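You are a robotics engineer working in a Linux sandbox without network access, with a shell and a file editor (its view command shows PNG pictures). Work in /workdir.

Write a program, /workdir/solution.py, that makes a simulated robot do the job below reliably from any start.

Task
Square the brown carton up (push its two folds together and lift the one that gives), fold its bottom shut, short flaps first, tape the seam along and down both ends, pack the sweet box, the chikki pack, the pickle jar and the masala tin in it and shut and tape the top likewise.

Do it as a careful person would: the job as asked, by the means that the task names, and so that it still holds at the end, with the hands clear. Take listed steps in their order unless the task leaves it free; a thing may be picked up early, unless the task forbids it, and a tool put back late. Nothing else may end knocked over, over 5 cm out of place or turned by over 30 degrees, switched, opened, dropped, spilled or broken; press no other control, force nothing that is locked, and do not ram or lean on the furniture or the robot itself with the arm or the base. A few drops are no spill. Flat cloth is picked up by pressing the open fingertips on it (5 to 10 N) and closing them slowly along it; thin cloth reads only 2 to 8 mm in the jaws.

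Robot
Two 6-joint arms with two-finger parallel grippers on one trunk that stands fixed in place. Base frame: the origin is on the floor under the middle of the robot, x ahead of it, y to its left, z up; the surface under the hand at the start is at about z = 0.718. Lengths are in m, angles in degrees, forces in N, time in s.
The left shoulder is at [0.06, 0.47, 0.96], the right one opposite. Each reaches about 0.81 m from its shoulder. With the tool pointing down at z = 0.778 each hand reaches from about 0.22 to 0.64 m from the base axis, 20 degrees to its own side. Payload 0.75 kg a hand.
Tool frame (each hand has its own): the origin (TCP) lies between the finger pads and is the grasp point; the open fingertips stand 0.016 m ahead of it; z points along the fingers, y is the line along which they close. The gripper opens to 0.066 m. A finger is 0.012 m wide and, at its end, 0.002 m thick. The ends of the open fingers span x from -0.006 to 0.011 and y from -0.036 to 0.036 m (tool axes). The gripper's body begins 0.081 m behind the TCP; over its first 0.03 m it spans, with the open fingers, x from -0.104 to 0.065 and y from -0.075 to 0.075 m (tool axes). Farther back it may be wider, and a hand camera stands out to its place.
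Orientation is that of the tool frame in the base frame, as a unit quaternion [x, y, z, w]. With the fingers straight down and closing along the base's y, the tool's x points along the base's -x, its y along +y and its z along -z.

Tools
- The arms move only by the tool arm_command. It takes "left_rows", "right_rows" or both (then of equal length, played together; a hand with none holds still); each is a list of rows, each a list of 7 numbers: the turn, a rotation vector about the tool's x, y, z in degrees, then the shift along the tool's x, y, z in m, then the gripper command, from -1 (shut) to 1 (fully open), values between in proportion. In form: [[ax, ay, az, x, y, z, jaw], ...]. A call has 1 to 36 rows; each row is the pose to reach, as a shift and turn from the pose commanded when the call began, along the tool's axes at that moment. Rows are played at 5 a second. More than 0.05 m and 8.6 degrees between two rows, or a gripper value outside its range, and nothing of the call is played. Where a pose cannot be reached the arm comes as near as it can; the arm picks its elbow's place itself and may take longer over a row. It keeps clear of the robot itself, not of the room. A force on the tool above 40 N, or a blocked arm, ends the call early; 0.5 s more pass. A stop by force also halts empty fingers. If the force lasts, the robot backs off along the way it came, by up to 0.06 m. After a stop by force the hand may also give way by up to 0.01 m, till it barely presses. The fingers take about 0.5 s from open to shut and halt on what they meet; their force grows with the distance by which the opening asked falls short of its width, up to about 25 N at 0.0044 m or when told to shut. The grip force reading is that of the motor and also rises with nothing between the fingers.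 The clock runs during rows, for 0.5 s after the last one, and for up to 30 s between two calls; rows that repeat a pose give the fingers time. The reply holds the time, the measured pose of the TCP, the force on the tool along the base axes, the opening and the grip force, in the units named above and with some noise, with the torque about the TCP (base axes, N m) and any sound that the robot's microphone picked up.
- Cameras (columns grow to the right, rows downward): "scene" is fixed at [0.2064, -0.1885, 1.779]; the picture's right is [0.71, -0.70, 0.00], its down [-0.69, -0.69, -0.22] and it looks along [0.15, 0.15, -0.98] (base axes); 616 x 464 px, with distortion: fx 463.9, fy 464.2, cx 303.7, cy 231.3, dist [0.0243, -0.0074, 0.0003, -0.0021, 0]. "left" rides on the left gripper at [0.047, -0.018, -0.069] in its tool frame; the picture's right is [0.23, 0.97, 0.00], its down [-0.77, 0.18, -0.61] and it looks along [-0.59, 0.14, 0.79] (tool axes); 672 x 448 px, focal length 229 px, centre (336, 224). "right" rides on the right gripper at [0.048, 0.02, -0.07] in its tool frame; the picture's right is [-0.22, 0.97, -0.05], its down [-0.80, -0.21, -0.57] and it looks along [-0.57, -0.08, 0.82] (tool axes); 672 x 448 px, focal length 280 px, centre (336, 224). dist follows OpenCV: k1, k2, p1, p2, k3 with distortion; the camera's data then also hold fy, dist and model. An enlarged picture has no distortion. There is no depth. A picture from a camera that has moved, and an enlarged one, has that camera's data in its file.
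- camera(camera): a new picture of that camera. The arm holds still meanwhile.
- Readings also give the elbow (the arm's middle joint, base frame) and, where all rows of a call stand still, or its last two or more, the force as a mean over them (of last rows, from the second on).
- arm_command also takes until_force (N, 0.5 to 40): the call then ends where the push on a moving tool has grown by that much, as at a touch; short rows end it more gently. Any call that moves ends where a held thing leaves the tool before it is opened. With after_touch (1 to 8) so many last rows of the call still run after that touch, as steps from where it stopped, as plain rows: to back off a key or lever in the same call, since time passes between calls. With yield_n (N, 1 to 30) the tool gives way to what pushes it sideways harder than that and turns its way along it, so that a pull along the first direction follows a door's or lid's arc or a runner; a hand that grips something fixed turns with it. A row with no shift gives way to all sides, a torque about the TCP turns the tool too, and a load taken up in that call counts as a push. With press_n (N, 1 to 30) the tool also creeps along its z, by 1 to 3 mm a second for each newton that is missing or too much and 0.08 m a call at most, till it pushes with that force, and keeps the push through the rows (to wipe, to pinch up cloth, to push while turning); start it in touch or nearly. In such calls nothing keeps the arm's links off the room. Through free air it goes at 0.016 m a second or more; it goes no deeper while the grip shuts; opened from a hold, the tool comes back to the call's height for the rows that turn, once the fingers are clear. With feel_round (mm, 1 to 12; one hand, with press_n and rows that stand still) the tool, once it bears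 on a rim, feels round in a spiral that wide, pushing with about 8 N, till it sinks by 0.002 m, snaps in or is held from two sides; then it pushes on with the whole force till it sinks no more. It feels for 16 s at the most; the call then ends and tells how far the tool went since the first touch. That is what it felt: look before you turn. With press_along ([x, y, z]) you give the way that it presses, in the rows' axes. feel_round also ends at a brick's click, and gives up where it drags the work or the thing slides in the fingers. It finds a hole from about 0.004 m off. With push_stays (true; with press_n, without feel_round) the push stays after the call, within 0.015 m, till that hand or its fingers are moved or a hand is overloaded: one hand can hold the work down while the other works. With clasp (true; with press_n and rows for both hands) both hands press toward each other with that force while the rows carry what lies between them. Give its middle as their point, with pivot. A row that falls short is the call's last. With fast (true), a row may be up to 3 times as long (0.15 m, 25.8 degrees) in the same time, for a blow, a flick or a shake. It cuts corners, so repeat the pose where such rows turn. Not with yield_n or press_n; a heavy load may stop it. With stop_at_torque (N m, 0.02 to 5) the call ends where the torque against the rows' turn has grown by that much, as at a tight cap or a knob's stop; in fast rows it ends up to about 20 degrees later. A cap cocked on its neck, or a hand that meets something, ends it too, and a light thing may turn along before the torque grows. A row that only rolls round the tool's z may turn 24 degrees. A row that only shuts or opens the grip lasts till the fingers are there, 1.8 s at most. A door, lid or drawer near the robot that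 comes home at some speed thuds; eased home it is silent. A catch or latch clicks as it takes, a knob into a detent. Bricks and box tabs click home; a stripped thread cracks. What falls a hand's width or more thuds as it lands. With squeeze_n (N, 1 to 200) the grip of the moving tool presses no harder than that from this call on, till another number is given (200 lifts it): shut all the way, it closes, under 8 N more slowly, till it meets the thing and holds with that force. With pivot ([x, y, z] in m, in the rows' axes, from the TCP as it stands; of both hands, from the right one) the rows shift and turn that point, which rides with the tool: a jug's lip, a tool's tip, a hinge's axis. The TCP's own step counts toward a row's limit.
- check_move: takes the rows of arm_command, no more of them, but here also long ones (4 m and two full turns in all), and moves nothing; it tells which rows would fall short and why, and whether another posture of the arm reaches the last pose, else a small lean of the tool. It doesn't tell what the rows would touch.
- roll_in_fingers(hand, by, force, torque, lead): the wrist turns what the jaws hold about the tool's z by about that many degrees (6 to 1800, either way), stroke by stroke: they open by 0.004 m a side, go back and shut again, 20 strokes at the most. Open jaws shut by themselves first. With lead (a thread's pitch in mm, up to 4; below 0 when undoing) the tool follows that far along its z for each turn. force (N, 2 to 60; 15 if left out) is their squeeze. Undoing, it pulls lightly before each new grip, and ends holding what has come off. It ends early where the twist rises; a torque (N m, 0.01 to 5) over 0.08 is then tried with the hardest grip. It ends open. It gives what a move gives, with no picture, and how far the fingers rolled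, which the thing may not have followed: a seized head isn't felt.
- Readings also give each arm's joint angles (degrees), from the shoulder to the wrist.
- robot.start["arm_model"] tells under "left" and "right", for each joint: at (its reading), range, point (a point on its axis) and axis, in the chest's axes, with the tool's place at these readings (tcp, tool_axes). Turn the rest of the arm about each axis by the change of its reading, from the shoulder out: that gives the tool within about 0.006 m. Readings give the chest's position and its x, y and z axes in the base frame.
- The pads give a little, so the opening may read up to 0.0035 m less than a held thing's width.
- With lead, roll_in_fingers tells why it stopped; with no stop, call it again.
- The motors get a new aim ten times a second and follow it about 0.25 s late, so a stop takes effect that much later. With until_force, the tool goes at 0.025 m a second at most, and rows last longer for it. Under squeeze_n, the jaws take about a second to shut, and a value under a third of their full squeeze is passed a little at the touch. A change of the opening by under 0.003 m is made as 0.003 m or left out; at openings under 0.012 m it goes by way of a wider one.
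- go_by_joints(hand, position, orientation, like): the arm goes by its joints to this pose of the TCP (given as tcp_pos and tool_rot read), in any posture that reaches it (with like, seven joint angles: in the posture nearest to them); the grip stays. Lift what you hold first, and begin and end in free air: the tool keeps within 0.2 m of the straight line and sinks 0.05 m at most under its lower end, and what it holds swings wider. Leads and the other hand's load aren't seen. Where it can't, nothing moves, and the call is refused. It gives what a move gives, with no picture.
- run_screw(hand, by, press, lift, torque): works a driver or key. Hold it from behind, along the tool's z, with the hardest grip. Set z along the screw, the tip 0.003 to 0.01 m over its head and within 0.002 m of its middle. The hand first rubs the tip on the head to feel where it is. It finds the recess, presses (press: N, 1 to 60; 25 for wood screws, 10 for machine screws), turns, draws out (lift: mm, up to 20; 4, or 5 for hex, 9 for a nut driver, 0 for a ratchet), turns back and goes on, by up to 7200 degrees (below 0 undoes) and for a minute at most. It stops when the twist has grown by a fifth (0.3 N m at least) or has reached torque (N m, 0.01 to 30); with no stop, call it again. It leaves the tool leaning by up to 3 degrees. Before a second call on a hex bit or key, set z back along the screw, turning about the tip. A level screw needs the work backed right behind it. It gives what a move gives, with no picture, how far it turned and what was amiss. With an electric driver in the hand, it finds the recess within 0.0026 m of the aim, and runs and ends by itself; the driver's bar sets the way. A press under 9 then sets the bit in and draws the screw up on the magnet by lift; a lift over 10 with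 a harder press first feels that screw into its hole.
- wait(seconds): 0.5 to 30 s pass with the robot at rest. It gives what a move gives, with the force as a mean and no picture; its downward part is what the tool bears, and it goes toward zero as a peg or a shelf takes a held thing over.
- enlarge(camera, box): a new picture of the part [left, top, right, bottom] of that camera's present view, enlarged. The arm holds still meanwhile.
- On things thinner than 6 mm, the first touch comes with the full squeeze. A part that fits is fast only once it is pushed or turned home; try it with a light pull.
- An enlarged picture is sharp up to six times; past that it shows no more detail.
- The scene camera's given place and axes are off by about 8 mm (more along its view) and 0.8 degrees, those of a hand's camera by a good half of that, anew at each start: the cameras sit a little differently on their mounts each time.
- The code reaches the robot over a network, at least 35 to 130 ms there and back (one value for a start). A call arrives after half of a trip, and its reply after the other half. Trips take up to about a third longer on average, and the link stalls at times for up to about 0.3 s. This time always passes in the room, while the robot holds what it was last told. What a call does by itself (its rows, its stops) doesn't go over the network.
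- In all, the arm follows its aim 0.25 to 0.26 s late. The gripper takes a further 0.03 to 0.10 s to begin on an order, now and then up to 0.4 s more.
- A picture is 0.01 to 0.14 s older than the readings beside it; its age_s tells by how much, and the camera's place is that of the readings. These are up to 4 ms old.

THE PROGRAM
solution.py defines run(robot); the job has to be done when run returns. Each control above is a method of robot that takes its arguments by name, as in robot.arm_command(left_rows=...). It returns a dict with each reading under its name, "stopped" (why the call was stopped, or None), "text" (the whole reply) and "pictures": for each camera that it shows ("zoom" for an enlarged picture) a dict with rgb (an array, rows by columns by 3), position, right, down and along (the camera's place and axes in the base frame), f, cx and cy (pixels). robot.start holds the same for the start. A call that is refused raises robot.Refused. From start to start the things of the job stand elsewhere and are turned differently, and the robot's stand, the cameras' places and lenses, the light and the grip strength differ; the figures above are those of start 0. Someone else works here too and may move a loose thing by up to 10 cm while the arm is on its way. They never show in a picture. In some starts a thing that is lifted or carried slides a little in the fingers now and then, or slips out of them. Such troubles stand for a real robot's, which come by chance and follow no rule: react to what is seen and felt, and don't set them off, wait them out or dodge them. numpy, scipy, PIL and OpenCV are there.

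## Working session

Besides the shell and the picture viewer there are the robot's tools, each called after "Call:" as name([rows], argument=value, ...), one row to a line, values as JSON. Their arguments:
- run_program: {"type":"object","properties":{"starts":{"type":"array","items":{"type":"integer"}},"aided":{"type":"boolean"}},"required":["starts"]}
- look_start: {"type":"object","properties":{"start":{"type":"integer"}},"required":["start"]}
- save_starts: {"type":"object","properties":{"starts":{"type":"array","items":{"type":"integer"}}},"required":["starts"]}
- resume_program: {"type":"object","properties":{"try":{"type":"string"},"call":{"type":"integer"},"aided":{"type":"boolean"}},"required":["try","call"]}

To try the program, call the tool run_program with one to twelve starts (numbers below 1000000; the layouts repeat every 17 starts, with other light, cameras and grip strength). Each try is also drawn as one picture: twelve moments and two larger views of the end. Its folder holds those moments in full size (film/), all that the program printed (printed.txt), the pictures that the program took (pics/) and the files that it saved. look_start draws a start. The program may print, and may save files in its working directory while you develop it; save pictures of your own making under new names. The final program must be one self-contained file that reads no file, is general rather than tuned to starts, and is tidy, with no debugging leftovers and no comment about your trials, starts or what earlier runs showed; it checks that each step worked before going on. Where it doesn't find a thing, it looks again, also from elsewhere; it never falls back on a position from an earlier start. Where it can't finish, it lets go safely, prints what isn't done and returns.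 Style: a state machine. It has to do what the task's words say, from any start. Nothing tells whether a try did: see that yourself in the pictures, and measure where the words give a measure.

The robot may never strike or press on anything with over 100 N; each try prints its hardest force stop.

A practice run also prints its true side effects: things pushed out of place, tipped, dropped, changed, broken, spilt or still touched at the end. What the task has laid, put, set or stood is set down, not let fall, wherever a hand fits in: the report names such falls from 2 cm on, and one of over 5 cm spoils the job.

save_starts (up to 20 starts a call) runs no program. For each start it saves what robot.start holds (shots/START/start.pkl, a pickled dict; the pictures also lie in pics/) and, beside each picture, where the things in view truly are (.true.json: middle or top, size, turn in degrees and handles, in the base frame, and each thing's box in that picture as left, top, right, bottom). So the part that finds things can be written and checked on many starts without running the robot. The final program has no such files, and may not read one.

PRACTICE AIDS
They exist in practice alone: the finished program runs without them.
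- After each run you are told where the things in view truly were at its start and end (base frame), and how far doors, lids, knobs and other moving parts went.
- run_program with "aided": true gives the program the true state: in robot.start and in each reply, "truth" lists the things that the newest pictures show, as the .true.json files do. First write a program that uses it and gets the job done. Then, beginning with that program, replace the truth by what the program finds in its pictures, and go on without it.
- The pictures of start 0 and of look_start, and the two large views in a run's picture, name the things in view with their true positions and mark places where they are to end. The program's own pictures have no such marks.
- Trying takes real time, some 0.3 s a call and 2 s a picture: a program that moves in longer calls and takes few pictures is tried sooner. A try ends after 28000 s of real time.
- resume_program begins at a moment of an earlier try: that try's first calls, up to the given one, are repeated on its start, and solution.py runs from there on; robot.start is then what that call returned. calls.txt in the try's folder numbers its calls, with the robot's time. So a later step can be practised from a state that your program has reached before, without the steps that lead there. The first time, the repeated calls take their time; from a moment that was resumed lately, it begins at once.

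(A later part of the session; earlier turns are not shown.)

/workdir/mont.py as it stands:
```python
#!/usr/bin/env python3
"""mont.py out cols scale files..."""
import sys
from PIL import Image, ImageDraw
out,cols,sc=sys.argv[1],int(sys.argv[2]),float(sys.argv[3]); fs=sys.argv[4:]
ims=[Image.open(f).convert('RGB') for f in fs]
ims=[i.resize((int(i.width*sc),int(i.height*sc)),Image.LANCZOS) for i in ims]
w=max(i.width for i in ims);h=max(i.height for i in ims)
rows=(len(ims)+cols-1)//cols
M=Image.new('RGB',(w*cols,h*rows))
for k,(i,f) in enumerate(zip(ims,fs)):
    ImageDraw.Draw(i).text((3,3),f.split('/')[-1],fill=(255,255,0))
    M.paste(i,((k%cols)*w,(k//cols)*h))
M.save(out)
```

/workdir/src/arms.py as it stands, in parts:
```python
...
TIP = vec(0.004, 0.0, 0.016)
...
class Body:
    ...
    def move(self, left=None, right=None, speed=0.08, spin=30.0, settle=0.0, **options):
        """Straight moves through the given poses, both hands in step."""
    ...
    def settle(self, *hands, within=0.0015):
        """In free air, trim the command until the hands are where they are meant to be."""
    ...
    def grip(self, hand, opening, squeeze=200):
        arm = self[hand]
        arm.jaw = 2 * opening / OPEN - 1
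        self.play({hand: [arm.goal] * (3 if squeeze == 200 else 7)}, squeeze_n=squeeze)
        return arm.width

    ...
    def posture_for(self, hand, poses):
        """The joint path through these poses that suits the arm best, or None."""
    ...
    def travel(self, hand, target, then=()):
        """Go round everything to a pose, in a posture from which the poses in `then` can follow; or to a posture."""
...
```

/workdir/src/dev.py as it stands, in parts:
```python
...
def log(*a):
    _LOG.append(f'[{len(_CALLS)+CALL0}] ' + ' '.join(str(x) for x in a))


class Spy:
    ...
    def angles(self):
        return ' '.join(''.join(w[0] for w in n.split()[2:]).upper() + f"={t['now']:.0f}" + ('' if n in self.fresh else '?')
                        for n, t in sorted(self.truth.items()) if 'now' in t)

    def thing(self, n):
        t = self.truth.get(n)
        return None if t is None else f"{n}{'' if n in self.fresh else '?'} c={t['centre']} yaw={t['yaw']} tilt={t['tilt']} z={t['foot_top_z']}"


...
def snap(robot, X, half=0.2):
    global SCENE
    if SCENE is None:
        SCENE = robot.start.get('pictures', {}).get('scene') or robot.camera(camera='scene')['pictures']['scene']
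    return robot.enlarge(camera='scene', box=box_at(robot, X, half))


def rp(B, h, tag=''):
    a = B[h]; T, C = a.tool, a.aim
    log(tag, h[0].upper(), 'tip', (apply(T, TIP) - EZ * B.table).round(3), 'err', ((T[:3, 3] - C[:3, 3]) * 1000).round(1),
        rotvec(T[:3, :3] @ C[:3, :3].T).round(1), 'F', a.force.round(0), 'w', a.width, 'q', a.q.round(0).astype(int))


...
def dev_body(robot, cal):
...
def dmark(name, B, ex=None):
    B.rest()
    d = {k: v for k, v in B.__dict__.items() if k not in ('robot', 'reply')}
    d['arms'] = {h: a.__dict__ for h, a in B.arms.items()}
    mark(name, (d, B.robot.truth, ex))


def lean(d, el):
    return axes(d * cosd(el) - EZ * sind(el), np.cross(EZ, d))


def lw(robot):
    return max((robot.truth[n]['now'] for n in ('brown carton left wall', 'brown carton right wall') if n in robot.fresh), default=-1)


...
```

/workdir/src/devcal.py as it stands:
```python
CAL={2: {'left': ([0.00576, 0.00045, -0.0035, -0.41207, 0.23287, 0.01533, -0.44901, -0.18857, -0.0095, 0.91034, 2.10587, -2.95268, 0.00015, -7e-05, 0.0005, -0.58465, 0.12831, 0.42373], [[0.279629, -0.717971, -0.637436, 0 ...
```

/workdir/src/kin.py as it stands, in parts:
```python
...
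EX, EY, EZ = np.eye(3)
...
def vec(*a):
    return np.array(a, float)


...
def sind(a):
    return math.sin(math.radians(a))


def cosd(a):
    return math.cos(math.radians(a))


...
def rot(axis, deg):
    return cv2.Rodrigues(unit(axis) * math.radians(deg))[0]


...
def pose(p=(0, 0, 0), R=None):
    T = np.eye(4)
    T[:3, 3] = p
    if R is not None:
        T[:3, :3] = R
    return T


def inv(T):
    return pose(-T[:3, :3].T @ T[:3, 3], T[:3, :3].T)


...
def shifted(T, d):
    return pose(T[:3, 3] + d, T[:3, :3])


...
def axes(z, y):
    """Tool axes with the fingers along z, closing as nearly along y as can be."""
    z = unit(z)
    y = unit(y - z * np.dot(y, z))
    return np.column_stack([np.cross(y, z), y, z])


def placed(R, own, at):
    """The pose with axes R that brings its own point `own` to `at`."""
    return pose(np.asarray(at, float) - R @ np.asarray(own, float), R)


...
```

```bash
cd /workdir && cat src/vis.py exp/e6.py exp/e9.py mk.py show.sh dv.py
```

```text
# ---------------------------------------------------------------- shapes

LONG, WIDE, BOARD, FLAP = 0.22, 0.15, 0.0037, 0.0755
LONG_RIM, SHORT_RIM = 0.0557, 0.0518


def block(xs, ys, zs):
    return np.array([(x, y, z) for x in xs for y in ys for z in zs], float)


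def drum(radius, zs, centre=(0.0, 0.0), n=28):
    a = np.arange(n) * 2 * math.pi / n
    ring = np.c_[np.cos(a), np.sin(a)] * radius + centre
    return np.vstack([np.c_[ring, np.full(n, z)] for z in zs])


def carton_parts(opening=90.0, top=(0, 0, 0, 0), bottom=(0, 0, 0, 0)):
    """The four walls, four top flaps and four bottom flaps, as corner sets.

    The frame is that of the squared carton: origin in its middle, x along the seam, z to the top.
    The order is +y, +x, -y, -x; the +y wall stays put as the opening angle changes."""
    rise = vec(cosd(opening), -sind(opening), 0) * WIDE
    a, b = vec(-LONG / 2, WIDE / 2, 0), vec(LONG / 2, WIDE / 2, 0)
    folds = [a, b, b + rise, a + rise, a]
    walls, tops, bottoms = [], [], []
    for i in range(4):
        along = unit(folds[i + 1] - folds[i])
        T = pose((folds[i] + folds[i + 1]) / 2, np.column_stack([along, (-along[1], along[0], 0), EZ]))
        half, rim = ((LONG / 2, LONG_RIM), (WIDE / 2, SHORT_RIM))[i % 2]
        walls.append(apply(T, block((-half, half), (0, BOARD), (-rim, rim))))
        leaf = block((0.003 - half, half - 0.003), (-BOARD / 2, BOARD / 2), (0, FLAP))
        for out, angle, up in ((tops, top[i], 1), (bottoms, bottom[i], -1)):
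            out.append(apply(T, (leaf @ rot(EX, angle).T + (0, BOARD / 2, rim)) * (1, 1, up)))
    return walls + tops + bottoms


def lying(x, y, yaw, table):
    """The carton's frame when its +y wall lies on the table with its middle at x, y."""
    return pose((x, y, table + BOARD + WIDE / 2), rot(EZ, yaw) @ rot(EX, -90))


# ---------------------------------------------------------------- pictures

class View:
    """A picture with its camera."""

    def __init__(self, picture):
        self.rgb = np.asarray(picture['rgb']).astype(np.float32)
        self.focal = vec(picture['f'], picture.get('fy', picture['f']))
        self.centre = vec(picture['cx'], picture['cy']) - 0.5
        self.dist = picture.get('dist')
        u, _, vt = np.linalg.svd(np.column_stack([picture[k] for k in ('right', 'down', 'along')]))
        self.given = pose(picture['position'], u @ vt)
        self.pose = self.given
        self.white = np.zeros(2)
        self.hidden = np.zeros(self.rgb.shape[:2], np.uint8)
        logs = np.log(cv2.GaussianBlur(self.rgb, (0, 0), 0.8) + 4.0)
        self.tint = logs[..., :2] - logs[..., 1:]

    def project(self, pts, camera=None):
        c = apply(inv(self.pose if camera is None else camera), pts)
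        xy = c[..., :2] / np.maximum(c[..., 2:], 0.004)
        if self.dist is not None:
            k1, k2, p1, p2, k3 = self.dist
            x, y = xy[..., 0], xy[..., 1]
            r = np.minimum(x * x + y * y, 2.0)
            g = 1 + r * (k1 + r * (k2 + r * k3))
            xy = np.stack([x * g + 2 * p1 * x * y + p2 * (r + 2 * x * x),
                           y * g + p1 * (r + 2 * y * y) + 2 * p2 * x * y], -1)
        return xy * self.focal + self.centre

    def rays(self, px):
        xy = (np.asarray(px, float).reshape(-1, 2) - self.centre) / self.focal
        if self.dist is not None:
            xy = cv2.undistortPoints(xy[:, None], np.eye(3), np.asarray(self.dist, float))[:, 0]
        return np.c_[xy, np.ones(len(xy))] @ self.pose[:3, :3].T

    def on_level(self, px, z):
        d, o = self.rays(px), self.pose[:3, 3]
        return o + d * ((z - o[2]) / d[:, 2:])


def sample(image, px, outside=0.0):
    px = np.clip(px, -3e4, 3e4).astype(np.float32)
    return cv2.remap(image, px[..., 0], px[..., 1], cv2.INTER_LINEAR, borderMode=cv2.BORDER_CONSTANT, borderValue=outside)


def outline(view, parts, spacing=5.0):
    """Points on the outline of convex parts: the two corners they lie between, how far along, pixel and normal."""
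    h, w = view.hidden.shape
    back = inv(view.pose)
    hulls, found, first = [], [], 0
    for k, part in enumerate(parts):
        depth = apply(back, part)[:, 2]
        px = view.project(part)
        ring = cv2.convexHull(px.astype(np.float32), returnPoints=False)[:, 0]
        side = px[np.roll(ring, -1)] - px[ring]
        length = np.linalg.norm(side, axis=1) + 1e-9
        normal = np.c_[side[:, 1], -side[:, 0]] / length[:, None]
        hulls.append((normal, (normal * px[ring]).sum(1)))
        for i, j, n, size in zip(ring, np.roll(ring, -1), normal, length):
            count = min(int(size / spacing + 0.6), 150)
            if count and min(depth[i], depth[j]) > 0.004:
                s = (np.arange(count) + 0.5) / count
                t = s * depth[i] / (s * depth[i] + (1 - s) * depth[j])
                found.append(np.c_[np.full((count, 3), (k, first + i, first + j)), t, np.tile(n, (count, 1))])
        first += len(part)
    if not found:
        return np.zeros((0, 2), int), np.zeros((0, 1)), np.zeros((0, 2)), np.zeros((0, 2))
    found = np.vstack(found)
    ends, t, normal = found[:, 1:3].astype(int), found[:, 3:4], found[:, 4:]
    corners = np.vstack(parts)
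    px = view.project(corners[ends[:, 0]] * (1 - t) + corners[ends[:, 1]] * t)
    keep = (px > 3).all(1) & (px < (w - 4, h - 4)).all(1)
    for k, (n, c) in enumerate(hulls):
        for out in (0.3, 4.0):
            keep &= (found[:, 0] == k) | (((px + out * normal) @ n.T - c).max(1) > 0)
    return ends[keep], t[keep], px[keep], normal[keep]


def find_edges(view, member, px, normal, reach):
    """Along each normal, the place where the thing's colour ends, and whether there is one."""
    band = 4
    steps = np.arange(-reach - band - 1, reach + band + 2)
    line = px[:, None] + steps[None, :, None] * normal[:, None]
    total = np.cumsum(sample(member, line), 1)
    at = np.arange(band + 1, len(steps) - band - 1)
    drop = (total[:, at - 1] - total[:, at - 1 - band] - total[:, at + band] + total[:, at]) / band
    blocked = ndimage.maximum_filter1d(sample(view.hidden, line, 1), 2 * band + 1, axis=1)[:, at] > 0
    drop[blocked] = 0
    best = np.argmax(drop * (1 - 0.3 * (steps[at] / reach) ** 2), 1)
    rows = np.arange(len(px))
    fine = steps[at][best][:, None] + np.arange(-3.5, 3.6, 0.5)
    colour = sample(view.rgb, px[:, None] + fine[..., None] * normal[:, None])
    change = np.linalg.norm(colour[:, 2:] - colour[:, :-2], axis=2)
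    change = np.maximum(change - 0.6 * change.max(1, keepdims=True), 0) + 1e-6
    offset = (fine[:, 1:-1] * change).sum(1) / change.sum(1)
    return px + offset[:, None] * normal, drop[rows, best] > 0.35, ~blocked[:, reach]


def fit_outline(model, start, spread, sights, reaches=(24, 12, 6, 4)):
    """Fit a shape's parameters to its outline in some pictures.

    model(p) gives the convex parts and each picture's camera pose; sights pairs views with colour maps.
    Returns the parameters, the share of the visible outline that fits, and the edges that were found."""
    start, spread = np.asarray(start, float), np.asarray(spread, float)
    x = np.zeros(len(start))
    for reach in reaches:
        parts, cameras = model(start + x * spread)
        edges, seen = [], 0
        for (view, member), camera in zip(sights, cameras):
            view.pose = camera
            ends, t, px, normal = outline(view, parts)
            if len(px):
                px, good, open_to_view = find_edges(view, member, px, normal, reach)
                seen += (good | open_to_view).sum()
                ends, t, px, normal = ends[good], t[good], px[good], normal[good]
            edges.append((ends, t, px, normal))
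        if sum(len(e[1]) for e in edges) < 8:
            return start, 0.0, edges

        def misses(x):
            parts, cameras = model(start + x * spread)
            c = np.vstack(parts)
            return np.concatenate([((view.project(c[ends[:, 0]] * (1 - t) + c[ends[:, 1]] * t, camera) - px) * normal).sum(1)
                                   for (view, _), camera, (ends, t, px, normal) in zip(sights, cameras, edges)])

        x, miss = solve(misses, x, max(0.8, reach / 5))
    return start + x * spread, float((np.abs(miss) < 2.0).sum() / max(seen, 1)), edges


def solve(misses, x, scale, rounds=3):
    """Robust least squares of misses(x) / scale, with a unit prior on x."""
    for _ in range(rounds):
        r = misses(x)
        J = np.column_stack([(misses(x + 1e-3 * e) - r) / 1e-3 for e in np.eye(len(x))])
        step = np.zeros(len(x))
        for soft in (4, 2, 1, 1):
            weight = 0.25 / (scale ** 2 + ((r + J @ step) / soft) ** 2)
            step = np.linalg.solve(J.T @ (J * weight[:, None]) + np.eye(len(x)), -J.T @ (weight * r) - x)
        x = x + step
    return x, misses(x)


def ramp(x, lo, hi):
    return np.clip((x - lo) / (hi - lo), 0, 1).astype(np.float32)


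def card_map(view):
    a, b = np.moveaxis(view.tint - view.white, 2, 0)
    return ramp(a + b, 0.2, 0.45) * ramp(b, 0.05, 0.15) * ramp(a, 0.04, 0.12)
#parts kin vis arms dev devcal
def main(robot):
    cal=CAL[2]; B,ex=dev_body(robot,cal)
    def lw(): return max((robot.truth[n]['now'] for n in ('brown carton left wall','brown carton right wall') if n in robot.fresh),default=-1)
    def st(t): log(t,'LW',lw(),robot.thing('brown carton'))
    zt=B.table; t=robot.truth['brown carton']; yaw=t['yaw']
    o=vec(*t['centre'][:2],zt); u=rot(EZ,yaw)@EX; v=np.cross(EZ,u)
    P=lambda a,b,z:o+a*u+b*v+z*EZ
    def lean(d,el):
        z=d*cosd(el)-EZ*sind(el)
        return axes(z,np.cross(EZ,d))
    CO=vec(-0.001,0,0.016)
    B.things['carton']=(pose(P(0.075,0,0.006),rot(EZ,yaw)),vec(0.185,0.131,0.007))
    L=placed(lean(u,84),CO,P(-0.115,0,0.0005))
    B.travel('left',shifted(L,EZ*0.04-u*0.01)); B.settle('left'); B.move(left=[shifted(L,-u*0.01),L],speed=0.04); rp(B,'left')
    R=lambda r,a,el=50:placed(lean(-u,el),CO,P(0.11+r*cosd(a),0,0.0037+r*sind(a)))
    B.travel('right',shifted(R(0.165,1),EZ*0.04)); B.settle('right'); B.move(right=[R(0.165,0.8),R(0.149,0.8)],speed=0.04); rp(B,'right'); st('down')
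    def RR(a,el,up):
        own=CO+vec(-0.294,0,-0.956)*up
        return placed(lean(-u,el),own,P(0.1137+0.15*cosd(a),0,0.0037+0.15*sind(a))),own
    for f,a,el,up,ell in ((5,2,50,0.005,84),(11,2,50,0.005,84),(11,5,50,0.005,84),(11,9,52,0.005,84),(9,14,56,0.006,84),(7,22,64,0.007,84),(5,35,75,0.009,84),(4,50,85,0.011,70),(3,70,90,0.012,52),(2,85,95,0.012,40),(2,95,95,0.012,38)):
        R_,own=RR(a,el,up); d=unit(-u*(0.22+0.15*cosd(a))-EZ*0.15*sind(a))
        B['left'].push=(u*f-EZ*3,CO); B['right'].push=(d*f,own)
        L=placed(lean(u,ell),CO,P(-0.115,0,0.0104*cosd(ell)))
        B.move(left=L,right=R_,speed=0.01+a*0.001); rp(B,'right',f); st(a)
        if a in (50,95): robot.camera(camera='right'); snap(robot,P(0.075,0,0.05))
    dmark('sq',B); B['right'].push=(0*u,CO)
    for a in (88,80,70,60,50):
        B.move(right=RR(a,90,0.012)[0],speed=0.04); st(a)
    B.rest(10); st('rest'); B.rest(20); st('rest'); log(robot.angles()); snap(robot,P(0.075,0,0.05))
    dmark('sq2',B)
#parts kin vis arms dev devcal
def main(robot):
    cal=CAL[2]; B,ex=dev_body(robot,cal)
    def st(t): log(t,'LW',lw(robot),robot.thing('brown carton'))
    zt=B.table; yaw=-86.5
    o=vec(0.433,0.001,zt); u=rot(EZ,yaw)@EX; v=np.cross(EZ,u)
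    P=lambda a,b,z:o+a*u+b*v+z*EZ
    HK=vec(0.004,-0.0337,0.004)
    def RR(a,el=78):
        return placed(axes(-u*cosd(el)-EZ*sind(el),-u),HK,P(0.1137+0.15*cosd(a),0,0.0037+0.15*sind(a)))
    B['right'].push=(-u*2-EZ*5,HK)
    B.move(right=[RR(a) for a in (100,110,120,130)],speed=0.05); st('over')
    B.press('right',-EZ*15,HK); st('hard')
    B['right'].push=(-u*2-EZ*4,HK)
    B.move(right=[RR(a) for a in (120,110,100,90,80)],speed=0.05)
    B['right'].push=(0*u,HK); B.move(right=shifted(RR(70),EZ*0.04),speed=0.03); st('let go')
    B.things['carton']=(pose(P(0.01,0,0.08),rot(EZ,yaw)),vec(0.13,0.131,0.08))
    B.move(right=shifted(RR(70),EZ*0.06+u*0.15))
    dmark('tube',B)
    box=B.things.pop('red tape gun')
    for el,gx in ((70,-0.069),(50,-0.069)):
        g=robot.truth['red tape gun']; R=rot(EZ,g['yaw']); G=pose(vec(*g['centre'][:2],zt)-R@vec(-0.0365,-0.0087,0),R)
        T=G@placed(lean(EX,el),(0.004,0,0.006),(gx,-0.024,0.018))
        B.travel('right',shifted(T,EZ*0.07-R@EX*0.005)); B.settle('right'); log(robot.thing('red tape gun'))
        B.move(right=[shifted(T,-R@EX*0.005),T],speed=0.05); rp(B,'right'); B.grip('right',0); rp(B,'right'); log(robot.thing('red tape gun'))
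        robot.camera(camera='right')
        B.move(right=shifted(T,EZ*0.04),speed=0.03); rp(B,'right'); log(robot.thing('red tape gun')); B.rest(10); rp(B,'right'); log(robot.thing('red tape gun'),B.reply['right_grasp_force'])
        robot.camera(camera='right')
        B.move(right=shifted(T,EZ*0.003),speed=0.03); B.grip('right',OPEN); B.move(right=shifted(T,EZ*0.07-R@EX*0.01)); log(robot.thing('red tape gun'))
#!/usr/bin/env python3
"""mk.py exp.py [run mark] : build solution.py from parts"""
import sys,pickle,glob,re
exp=open(sys.argv[1]).read()
m=re.match(r'#parts (.*)',exp)
parts=m.group(1).split() if m else ['kin','arms0','dev']
src=''.join(open(f'src/{p}.py').read() for p in parts)
call0,state=0,None
if len(sys.argv)>2:
    d=glob.glob(f'runs/{int(sys.argv[2]):03d}_*')[0]
    call0,state=pickle.load(open(d+'/marks.pkl','rb'))[sys.argv[3]]
    print('resume',d,'call',call0)
src+=f'\nCALL0={call0}\nSTATE={state!r}\n'+exp
open('solution.py','w').write(src)
compile(src,'solution.py','exec')
#!/bin/bash
# show.sh cols scale [skip]: log + montage of the last run
cd /workdir; d=$(ls -d runs/* | sort -t/ -k2 -n | tail -1); echo $d; date +%T; cat $d/log.txt | grep -v -e '^  ' | cut -c1-200
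rm -f tmp/a.png; f=$(ls $d/pics/*.png 2>/dev/null | sort -t/ -k4 -n | grep -v -e /000_ -e "${NOSCENE:-_scene}" | tail -n +${3:-1}); [ -n "$f" ] && ./mont.py tmp/a.png ${1:-4} ${2:-0.6} $f
true
import sys,json,glob,pickle,os
sys.path.insert(0,'/workdir/src')
from kin import *
exec(open('/workdir/src/vis.py').read())
from PIL import Image
np.set_printoptions(precision=4,suppress=True,linewidth=200)
def rundir(n=None):
    if isinstance(n,tuple): return glob.glob(f'/workdir/runs/{n[0]:03d}_*start{n[1]}')[0]
    return sorted(glob.glob('/workdir/runs/*'),key=lambda s:int(os.path.basename(s).split('_')[0]))[-1] if n is None else glob.glob(f'/workdir/runs/{n:03d}_*')[0]
def loadpic(f):
    f=f.rsplit('.',1)[0]
    p={k:(np.array(v) if isinstance(v,list) else v) for k,v in json.load(open(f+'.json')).items()}
    p['rgb']=np.array(Image.open(f+'.png').convert('RGB')); return p
def campose(p):
    R=np.column_stack([p['right'],p['down'],p['along']]);U,_,V=np.linalg.svd(R)
    return pose(p['position'],U@V)
def proj(p,X,C=None):
    c=apply(inv(campose(p) if C is None else C),X); x=c[...,0]/c[...,2]; y=c[...,1]/c[...,2]
    if 'dist' in p:
        k1,k2,p1,p2,k3=p['dist']; r=x*x+y*y; g=1+k1*r+k2*r*r+k3*r**3
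        x,y=x*g+2*p1*x*y+p2*(r+2*x*x),y*g+p1*(r+2*y*y)+2*p2*x*y
    return np.stack([p['cx']+p['f']*x,p['cy']+p.get('fy',p['f'])*y],-1)
def back(p,uv,z):
    C=campose(p); d=C[:3,:3]@vec((uv[0]-p['cx'])/p['f'],(uv[1]-p['cy'])/p['f'],1)
    return C[:3,3]+d*(z-C[2,3])/d[2]
def ortho(p,o,ex,ey,xr,yr,res=0.0005,grid=0.01,gamma=1.0):
    xs=np.arange(xr[0],xr[1],res); ys=np.arange(yr[1],yr[0],-res)
    X=o+xs[None,:,None]*ex+ys[:,None,None]*ey
    uv=proj(p,X).astype(np.float32)
    im=cv2.remap(p['rgb'],uv[...,0],uv[...,1],cv2.INTER_CUBIC)
    im=(255*(im/255.)**gamma).astype(np.uint8)
    if grid:
        ov=im.copy()
        for k in range(int(np.ceil(xr[0]/grid)),int(xr[1]/grid)+1):
            c=int(round((k*grid-xr[0])/res)); cv2.line(ov,(c,0),(c,im.shape[0]),(255,255,0) if k%5==0 else (0,255,255),1)
        for k in range(int(np.ceil(yr[0]/grid)),int(yr[1]/grid)+1):
            c=int(round((yr[1]-k*grid)/res)); cv2.line(ov,(0,c),(im.shape[1],c),(255,255,0) if k%5==0 else (0,255,255),1)
        im=cv2.addWeighted(im,0.75,ov,0.25,0)
        for k in range(int(np.ceil(xr[0]/grid)),int(xr[1]/grid)+1):
            if k%5==0: cv2.putText(im,f'{k*grid*1000:.0f}',(int((k*grid-xr[0])/res)+2,12),0,0.4,(255,255,0))
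        for k in range(int(np.ceil(yr[0]/grid)),int(yr[1]/grid)+1):
            if k%5==0: cv2.putText(im,f'{k*grid*1000:.0f}',(2,int((yr[1]-k*grid)/res)-2),0,0.4,(255,255,0))
    return im
def save(ims,f='/workdir/tmp/a.png',cols=None):
    if isinstance(ims,np.ndarray): ims=[ims]
    cols=cols or len(ims); w=max(i.shape[1] for i in ims); h=max(i.shape[0] for i in ims)
    M=np.zeros((h*((len(ims)+cols-1)//cols),w*cols,3),np.uint8)
    for k,i in enumerate(ims): M[k//cols*h:k//cols*h+i.shape[0],k%cols*w:k%cols*w+i.shape[1]]=i if i.ndim==3 else i[...,None]
    Image.fromarray(M).save(f)
def pics(n=None,kind=''):
    return sorted(glob.glob(rundir(n)+f'/pics/*{kind}.png'),key=lambda s:int(os.path.basename(s).split('_')[0]))
def calls(n=None): return pickle.load(open(rundir(n)+'/calls.pkl','rb'))
def toolof(r,h): return pose(r[h+'_tcp_pos'],Rotation.from_quat(r[h+'_tool_rot']).as_matrix())

def overlay(view,parts,edges=None,col=(0,255,0)):
    im=np.clip(view.rgb,0,255).astype(np.uint8).copy()
    for p in outline(view,parts,2)[2]: im[int(round(p[1])),int(round(p[0]))]=col
    if edges is not None:
        for p in edges[2]:
            cv2.circle(im,(int(round(p[0])),int(round(p[1]))),1,(255,0,255),-1)
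    return im
def alltruth(s):
    T={}
    for c in ['scene','left','right']:
        for t in json.load(open(f'/workdir/shots/{s}/pics/000_{c}.true.json'))['things']: T[t['name']]=t
    return T
```

```bash
cd /workdir && ./show.sh 4 0.6
```

```text
runs/022_start2
10:08:35
[86] 1 None
[86] -1 [[  84.   33.  100.  -70.   64.   37.]
 [  76.   45.   95.  -96.   73.   51.]
 [  69.   22.  109.  -94.   50.   37.]
 [  49.    5.  109.   -5.   30.  -79.]
 [  43.   18.   87.    6.   67. -117.]]
[89]  R tip [ 0.391 -0.023  0.151] err [-0.7 -1.5 -2.5] [-0.1  0.5  0. ] F [ -3. -11.   5.] w 0.0659 q [  75   49   93 -101   77   54]
[89] in BBF=0 BTF=0 BW=98 FBF=0 FTF=0? LBF=0 LTF=0 LW=82 RBF=-0 RTF=-0 RW=82 brown carton c=[0.434, 0.001, 0.713] yaw=-86.0 tilt=0 z=[0.711, 0.715]
[91]  R tip [ 0.392 -0.022  0.155] err [-0.3 -0.1  1.2] [ 0.2 -0.2  0.1] F [-3. -8.  6.] w 0.0029 q [  75   49   93 -102   78   54]
[91] pinched BBF=0 BTF=0 BW=98 FBF=0 FTF=0? LBF=0 LTF=0 LW=82 RBF=-0 RTF=-0 RW=82 brown carton c=[0.433, 0.001, 0.713] yaw=-86.0 tilt=0 z=[0.711, 0.715]
[92] up BBF=0 BTF=0 BW=98 FBF=0 FTF=0? LBF=0 LTF=0 LW=82 RBF=-0 RTF=-0 RW=82 brown carton c=[0.382, -0.02, 0.763] yaw=-79.0 tilt=17 z=[0.744, 0.781]
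[93] turned BBF=0 BTF=0 BW=98 FBF=0 FTF=0? LBF=0 LTF=0 LW=82 RBF=-0 RTF=-0 RW=82 brown carton c=[0.331, -0.283, 0.865] yaw=-15.0 tilt=92 z=[0.81, 0.921]
[93]  R tip [ 0.39  -0.141  0.194] err [ 0.2 -1.4  1.1] [ 0.2 -0.1 -0.5] F [-11. -11.  -3.] w 0.0027 q [  45   26   80    1   77 -118]
[94] down BBF=0 BTF=0 BW=98 FBF=0 FTF=0? LBF=0 LTF=0 LW=82 RBF=-0 RTF=-0 RW=82 brown carton c=[0.333, -0.282, 0.848] yaw=-15.0 tilt=92 z=[0.792, 0.904]
[94]  R tip [ 0.391 -0.14   0.178] err [ 0.9 -0.4  2.2] [ 0.4 -0.3 -0.1] F [2. 2. 3.] w 0.0027 q [  45   27   82    1   74 -118]
[96] stood BBF=0 BTF=0 BW=98 FBF=0 FTF=0? LBF=0 LTF=0 LW=82 RBF=-0 RTF=-0 RW=82 brown carton c=[0.332, -0.285, 0.843] yaw=-15.0 tilt=90 z=[0.787, 0.898]
[100] MARK stood
```

View /workdir/runs/022_start2/film.png

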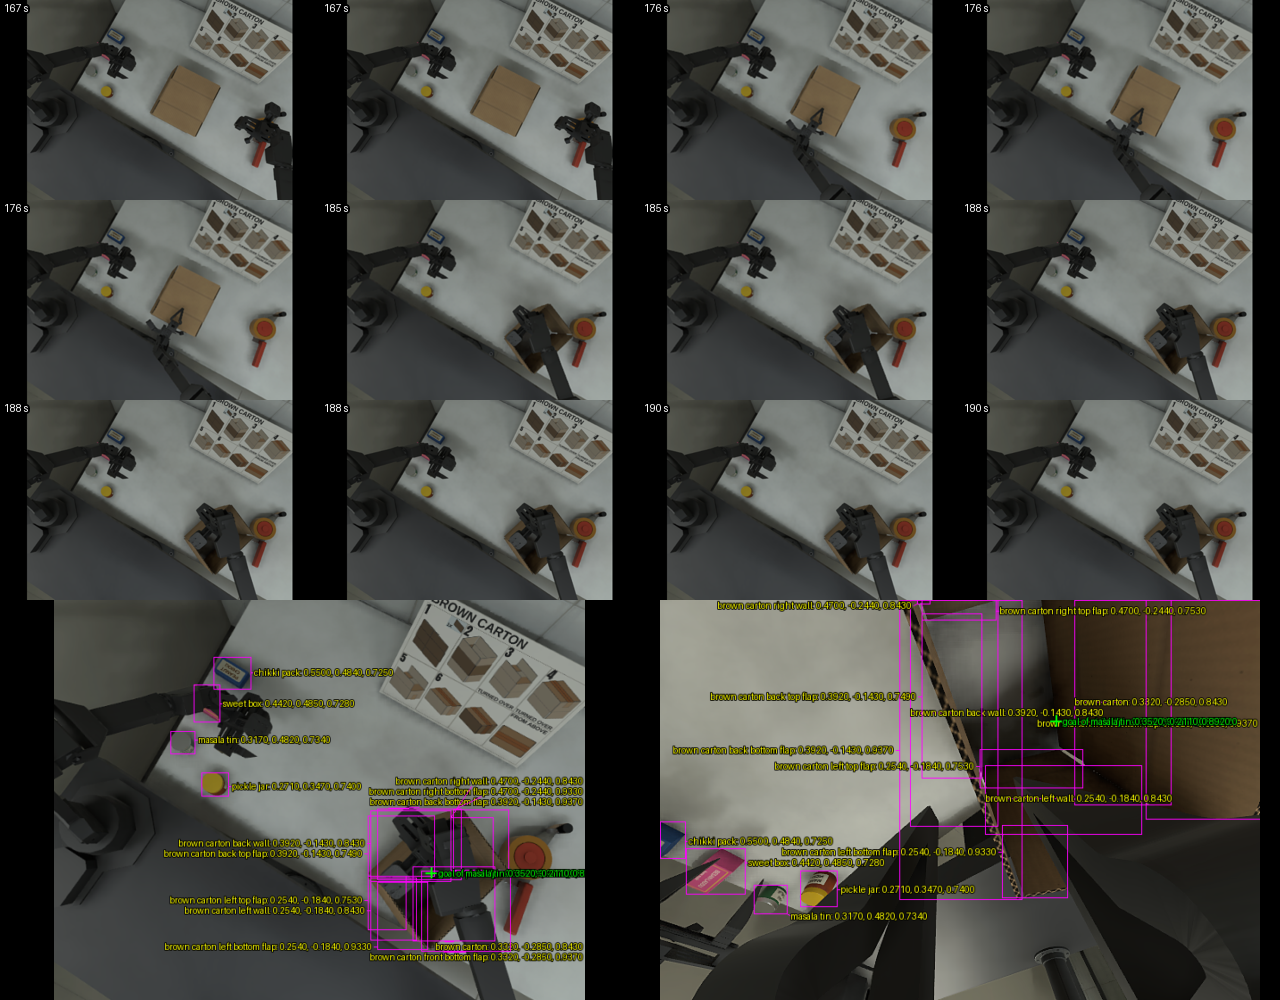

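```bash
cd /workdir && cat > exp/e13.py <<'EOF'
#parts kin vis arms dev devcal
def main(robot):
    cal=CAL[2]; B,ex=dev_body(robot,cal)
    def st(t): log(t,robot.angles(),robot.thing('brown carton')[13:])
    zt=B.table
    B.things['carton']=(pose((0.362,-0.214,zt+0.131),rot(EZ,-15)),vec(0.125,0.08,0.131))
    h=vec(0.47,-0.244,0.895); n=rot(EZ,-15-8+180)@EX
    R=axes(-EZ,np.cross(EZ,n)*-1)
    def T(a,r=0.06): return placed(R,TIP,h+r*(n*sind(a)+EZ*cosd(a))+(-n*cosd(a)+EZ*sind(a))*0.002-n*0.005*np.clip((90-a)/10,-1,1))
    B.move(right=shifted(B['right'].aim,EZ*0.03)); B.grip('right',0.02)
    B.travel('right',shifted(T(-12),EZ*0.05)); B.move(right=T(-12)); st('at')
    for a in (5,15,30,45,60,75,90):
        B.move(right=T(a),speed=0.04); st(a)
    robot.camera(camera='right')
    B.move(right=[T(a) for a in (70,50,30,10)]); st('rel')
EOF
./mk.py exp/e13.py 22 stood
```

```text
resume runs/022_start2 call 100
```

Call:
resume_program(try="022_start2", call=100, aided=true)

```text
start 2: the program ran to its end; ended at 209 s after 13 calls; force stops 0; side effects: none; picture: runs/023_start2/film.png
truly, at the start (base frame, m): brown carton middle [0.467, -0.07, 0.713], turned -84.0 degrees; sweet box middle [0.398, 0.142, 0.728], turned 170.0 degrees; brown carton inside top [0.418, -0.075, 0.79], turned -84.0 degrees; chikki pack middle [0.403, 0.253, 0.725], turned 167.0 degrees; pickle jar middle [0.271, 0.347, 0.74], turned 69.0 degrees; masala tin middle [0.287, 0.13, 0.734], turned -77.0 degrees; brown carton front bottom flap middle [0.374, -0.079, 0.713], turned to 0.0 degrees (shut 90.0, open 0.0); brown carton left bottom flap middle [0.374, -0.044, 0.719], turned to 0.0 degrees (shut 90.0, open 0.0); brown carton back bottom flap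 middle [0.388, -0.229, 0.722], turned to 0.0 degrees (shut 90.0, open 0.0); brown carton left wall middle [0.464, -0.035, 0.719], turned to 2.0 degrees (shut 90.0, open 0.0); brown carton back wall middle [0.482, -0.22, 0.722], turned to 178.0 degrees (shut 90.0, open 0.0); brown carton left top flap middle [0.553, -0.027, 0.719], turned to 0.0 degrees (shut 90.0, open 0.0); brown carton front top flap middle [0.561, -0.061, 0.713], turned to 0.0 degrees (shut 90.0, open 0.0); brown carton back top flap middle [0.575, -0.21, 0.722], turned to 0.0 degrees (shut 90.0, open 0.0); red tape gun middle [0.501, -0.437, 0.74], turned 9.0 degrees
truly, at the end (base frame, m): brown carton middle [0.285, -0.26, 0.843], turned -12.0 degrees; sweet box middle [0.442, 0.485, 0.728], turned 90.0 degrees; brown carton inside top [0.301, -0.185, 0.892], turned -12.0 degrees; chikki pack middle [0.55, 0.484, 0.725], turned 90.0 degrees; pickle jar middle [0.271, 0.347, 0.74], turned 69.0 degrees; masala tin middle [0.317, 0.482, 0.734], turned -47.0 degrees; brown carton right bottom flap middle [0.41, -0.209, 0.932], turned to 5.7 degrees (shut 90.0, open 0.0); brown carton right wall middle [0.414, -0.21, 0.843], turned to 87.4 degrees (shut 90.0, open 0.0); brown carton front bottom flap middle [0.285, -0.26, 0.937], turned to 0.1 degrees (shut 90.0, open 0.0); brown carton back bottom flap middle [0.324, -0.111, 0.937], turned to 0.0 degrees (shut 90.0, open 0.0); brown carton right top flap middle [0.414, -0.21, 0.753], turned to -0.0 degrees (shut 90.0, open 0.0); brown carton back wall middle [0.324, -0.111, 0.843], turned to 92.6 degrees (shut 90.0, open 0.0); brown carton left bottom flap middle [0.195, -0.161, 0.933], turned to 0.0 degrees (shut 90.0, open 0.0); brown carton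 front top flap middle [0.285, -0.26, 0.749], turned to -0.3 degrees (shut 90.0, open 0.0); brown carton back top flap middle [0.324, -0.111, 0.749], turned to 0.1 degrees (shut 90.0, open 0.0); red tape gun middle [0.501, -0.437, 0.74], turned 9.0 degrees
truly, parts that move: brown carton front bottom flap turns from 90 (shut) to 0 (open) degrees: 0 at the start, 0 to 0.2 on the way, 0.1 at the end; brown carton left bottom flap turns from 90 (shut) to 0 (open) degrees: 0 at the start, 0 to 0 on the way, 0 at the end; brown carton back bottom flap turns from 90 (shut) to 0 (open) degrees: 0 at the start, 0 to 0 on the way, 0 at the end; brown carton left wall turns from 90 (shut) to 0 (open) degrees: 2 at the start, 2 to 86.8 on the way, 86.8 at the end; brown carton back wall turns from 90 (shut) to 0 (open) degrees: 178 at the start, 92.6 to 178 on the way, 92.6 at the end; brown carton left top flap turns from 90 (shut) to 0 (open) degrees: 0 at the start, 0 to 0 on the way, 0 at the end; brown carton front top flap turns from 90 (shut) to 0 (open) degrees: 0 at the start, -0.3 to 0.5 on the way, -0.3 at the end; brown carton back top flap turns from 90 (shut) to 0 (open) degrees: 0 at the start, 0 to 0.1 on the way, 0.1 at the end
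```

```bash
cd /workdir && ./show.sh 4 0.6
```

```text
runs/023_start2
10:09:47
[104] at BBF=0 BTF=0 BW=98 FBF=0 FTF=0 LBF=0 LTF=0? LW=82 RBF=-0 RTF=-0 RW=82 c=[0.332, -0.285, 0.843] yaw=-15.0 tilt=90 z=[0.787, 0.898]
[105] 5 BBF=0 BTF=0 BW=98 FBF=0 FTF=0 LBF=0 LTF=0? LW=82 RBF=0 RTF=-0 RW=82 c=[0.326, -0.283, 0.843] yaw=-15.0 tilt=90 z=[0.787, 0.898]
[106] 15 BBF=0 BTF=0 BW=98 FBF=0 FTF=0 LBF=0 LTF=0? LW=82 RBF=2 RTF=-0 RW=82 c=[0.318, -0.28, 0.843] yaw=-15.0 tilt=90 z=[0.787, 0.898]
[107] 30 BBF=0 BTF=0 BW=98 FBF=0 FTF=0 LBF=0 LTF=0? LW=82 RBF=2 RTF=-0 RW=82 c=[0.304, -0.275, 0.843] yaw=-14.0 tilt=90 z=[0.787, 0.898]
[108] 45 BBF=0 BTF=0 BW=99 FBF=0 FTF=0 LBF=0 LTF=0? LW=81 RBF=2 RTF=-0 RW=81 c=[0.29, -0.268, 0.843] yaw=-14.0 tilt=90 z=[0.787, 0.898]
[109] 60 BBF=0 BTF=0 BW=99 FBF=0 FTF=0 LBF=0 LTF=0? LW=81 RBF=5 RTF=-0 RW=81 c=[0.283, -0.265, 0.843] yaw=-14.0 tilt=90 z=[0.787, 0.898]
[110] 75 BBF=0 BTF=0 BW=99 FBF=0 FTF=0 LBF=0 LTF=0? LW=81 RBF=11 RTF=-0 RW=81 c=[0.283, -0.265, 0.843] yaw=-14.0 tilt=90 z=[0.787, 0.898]
[111] 90 BBF=0 BTF=0 BW=93 FBF=0 FTF=-0 LBF=0 LTF=0? LW=87 RBF=19 RTF=-0 RW=87 c=[0.284, -0.262, 0.843] yaw=-12.0 tilt=90 z=[0.787, 0.898]
[113] rel BBF=0 BTF=0 BW=93 FBF=0 FTF=-0 LBF=0 LTF=0? LW=87? RBF=6 RTF=-0 RW=87 c=[0.285, -0.26, 0.843] yaw=-12.0 tilt=90 z=[0.787, 0.898]
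```

View /workdir/runs/023_start2/film.png

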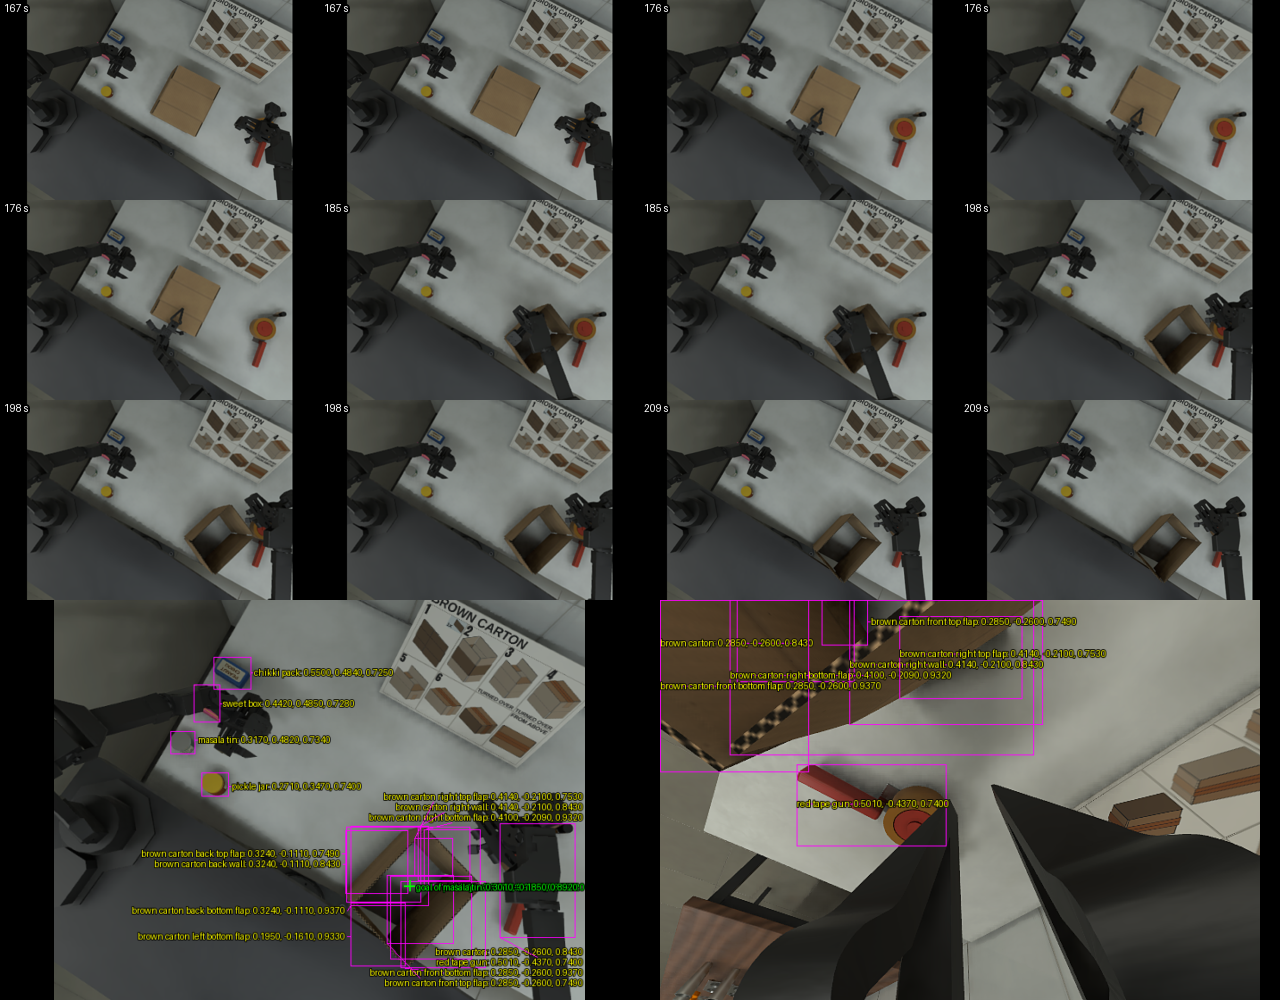

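```bash
cd /workdir && cat > exp/e14.py <<'EOF'
#parts kin vis arms dev devcal
def main(robot):
    cal=CAL[2]; B,ex=dev_body(robot,cal)
    def st(t): log(t,robot.angles(),robot.thing('brown carton')[12:])
    zt=B.table; yaw=-86.3; u=rot(EZ,yaw)@EX; v=np.cross(EZ,u)
    edge=vec(0.435,-0.019,0.865)-v*0.1312
    hd=rot(EZ,28)@v
    def T(d,el): return placed(axes(hd*cosd(el)-EZ*sind(el),-EZ),TIP,edge+hd*d)
    way=[T(-0.02,20),T(0.03,12),T(0.05,2)]
    G=way[-1]; W=pose(edge+v*0.1312,np.column_stack([u,-EZ,v]))   # back wall frame
    def Wt2(t,s,z): return pose(W[:3,3]*(1,1,0)*(1-s)+vec(0.477,-0.02,0)*s+EZ*(zt+z),rot(EZ,yaw*(1-s)-90*s)@rot(EX,-90-90*t))
    rel=inv(W)@G
    turn=[Wt2(t,s,z)@rel for t,s,z in ((0,0,0.17),(0.17,0.1,0.2),(0.33,0.3,0.215),(0.5,0.5,0.22),(0.67,0.7,0.21),(0.83,0.9,0.185),(1,1,0.16),(1,1,0.132))]
    log(np.array(B.posture_for('right',way+turn))[::6].round(0))
    B.travel('right',way[0],way[1:]+turn); B.settle('right')
    B.move(right=way[1:],speed=0.05)
    B.grip('right',0); st('pinched')
    B['right'].weight=(1.0,vec(0,0,0.06))
    B.move(right=turn[:2],speed=0.05); st('up')
    B.move(right=turn[2:-1],speed=0.08,spin=25); st('turned')
    B.move(right=turn[-1],speed=0.03); st('down'); rp(B,'right')
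    B['right'].weight=(0.0,vec(0,0,0.06))
    B.grip('right',0.04); B.move(right=shifted(turn[-1],-turn[-1][:3,2]*0.08)); st('stood')
    tr=robot.truth
    c=(np.array(tr['brown carton']['centre'])+np.array(tr['brown carton back wall']['centre']))/2
    B.things['carton']=(pose(c,rot(EZ,tr['brown carton']['yaw'])),vec(0.125,0.08,0.131)); log(c)
    dmark('stood',B)
    op=lw(robot); y0=tr['brown carton']['yaw']
    x=rot(EZ,y0)@EX
    def P(s,a,r=0.05,el=45):
        n=rot(EZ,y0+90-op)@EX*s
        h=c-x*s*0.112+EZ*0.0518
        return placed(lean(n,el),TIP,h+r*(n*sind(a)+EZ*cosd(a))+(-n*cosd(a)+EZ*sind(a))*0.005)
    for h,s in (('left',1),('right',-1)):
        B.grip(h,0.05); B.travel(h,P(s,-20),[P(s,a) for a in (0,45,90,110)]); B.settle(h)
    for a in (0,10,20,30,45,60,75,90):
        B.move(left=P(1,a),right=P(-1,a),speed=0.04); st(a)
    snap(robot,c)
    B.move(left=[P(1,a) for a in (70,50,30)],right=[P(-1,a) for a in (70,50,30)]); st('rel')
    B.move(left=[P(1,a) for a in (50,70,90,110)],right=[P(-1,a) for a in (50,70,90,110)],speed=0.05); st('110'); rp(B,'left'); rp(B,'right')
    robot.camera(camera='right')
    B.move(left=[P(1,a) for a in (90,70,50,30)],right=[P(-1,a) for a in (90,70,50,30)]); st('rel')
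    dmark('short',B,c)
EOF
./mk.py exp/e14.py 19 tube
```

```text
resume runs/019_start2 call 86
```

Call:
resume_program(try="019_start2", call=86, aided=true)

```text
start 2: the program ran to its end; ended at 217 s after 35 calls; force stops 0; side effects: none; picture: runs/024_start2/film.png
truly, at the start (base frame, m): brown carton middle [0.467, -0.07, 0.713], turned -84.0 degrees; sweet box middle [0.398, 0.142, 0.728], turned 170.0 degrees; brown carton inside top [0.418, -0.075, 0.79], turned -84.0 degrees; chikki pack middle [0.403, 0.253, 0.725], turned 167.0 degrees; pickle jar middle [0.271, 0.347, 0.74], turned 69.0 degrees; masala tin middle [0.287, 0.13, 0.734], turned -77.0 degrees; brown carton front bottom flap middle [0.374, -0.079, 0.713], turned to 0.0 degrees (shut 90.0, open 0.0); brown carton left bottom flap middle [0.374, -0.044, 0.719], turned to 0.0 degrees (shut 90.0, open 0.0); brown carton back bottom flap middle [0.388, -0.229, 0.722], turned to 0.0 degrees (shut 90.0, open 0.0); brown carton left wall middle [0.464, -0.035, 0.719], turned to 2.0 degrees (shut 90.0, open 0.0); brown carton back wall middle [0.482, -0.22, 0.722], turned to 178.0 degrees (shut 90.0, open 0.0); brown carton left top flap middle [0.553, -0.027, 0.719], turned to 0.0 degrees (shut 90.0, open 0.0); brown carton front top flap middle [0.561, -0.061, 0.713], turned to 0.0 degrees (shut 90.0, open 0.0); brown carton back top flap middle [0.575, -0.21, 0.722], turned to 0.0 degrees (shut 90.0, open 0.0); red tape gun middle [0.501, -0.437, 0.74], turned 9.0 degrees
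truly, at the end (base frame, m): brown carton middle [0.485, 0.007, 0.713], turned -88.0 degrees; sweet box middle [0.442, 0.485, 0.728], turned 90.0 degrees; brown carton inside top [0.436, 0.005, 0.79], turned -88.0 degrees; chikki pack middle [0.55, 0.484, 0.725], turned 90.0 degrees; pickle jar middle [0.271, 0.347, 0.74], turned 69.0 degrees; masala tin middle [0.317, 0.482, 0.734], turned -47.0 degrees; brown carton back wall middle [0.488, -0.083, 0.837], turned to 126.9 degrees (shut 90.0, open 0.0); brown carton back top flap middle [0.582, -0.08, 0.837], turned to 0.0 degrees (shut 90.0, open 0.0); brown carton left wall middle [0.483, 0.074, 0.776], turned to 53.1 degrees (shut 90.0, open 0.0); brown carton back bottom flap middle [0.395, -0.086, 0.833], turned to 6.3 degrees (shut 90.0, open 0.0); brown carton left bottom flap middle [0.393, 0.071, 0.776], turned to -0.5 degrees (shut 90.0, open 0.0); brown carton left top flap middle [0.573, 0.077, 0.776], turned to 0.0 degrees (shut 90.0, open 0.0); brown carton right top flap middle [0.58, -0.146, 0.774], turned to -0.0 degrees (shut 90.0, open 0.0); brown carton right bottom flap middle [0.401, -0.153, 0.773], turned to -1.5 degrees (shut 90.0, open 0.0); brown carton front bottom flap middle [0.391, 0.004, 0.714], turned to 1.3 degrees (shut 90.0, open 0.0); brown carton front top flap middle [0.579, 0.01, 0.713], turned to 0.2 degrees (shut 90.0, open 0.0)
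truly, parts that move: brown carton front bottom flap turns from 90 (shut) to 0 (open) degrees: 0 at the start, 0 to 5.8 on the way, 1.3 at the end; brown carton left bottom flap turns from 90 (shut) to 0 (open) degrees: 0 at the start, -0.5 to 0 on the way, -0.5 at the end; brown carton back bottom flap turns from 90 (shut) to 0 (open) degrees: 0 at the start, 0 to 15.7 on the way, 6.3 at the end; brown carton left wall turns from 90 (shut) to 0 (open) degrees: 2 at the start, 2 to 99.3 on the way, 53.1 at the end; brown carton back wall turns from 90 (shut) to 0 (open) degrees: 178 at the start, 80.7 to 178 on the way, 126.9 at the end; brown carton left top flap turns from 90 (shut) to 0 (open) degrees: 0 at the start, 0 to 0 on the way, 0 at the end; brown carton front top flap turns from 90 (shut) to 0 (open) degrees: 0 at the start, 0 to 0.2 on the way, 0.2 at the end; brown carton back top flap turns from 90 (shut) to 0 (open) degrees: 0 at the start, 0 to 0 on the way, 0 at the end
```

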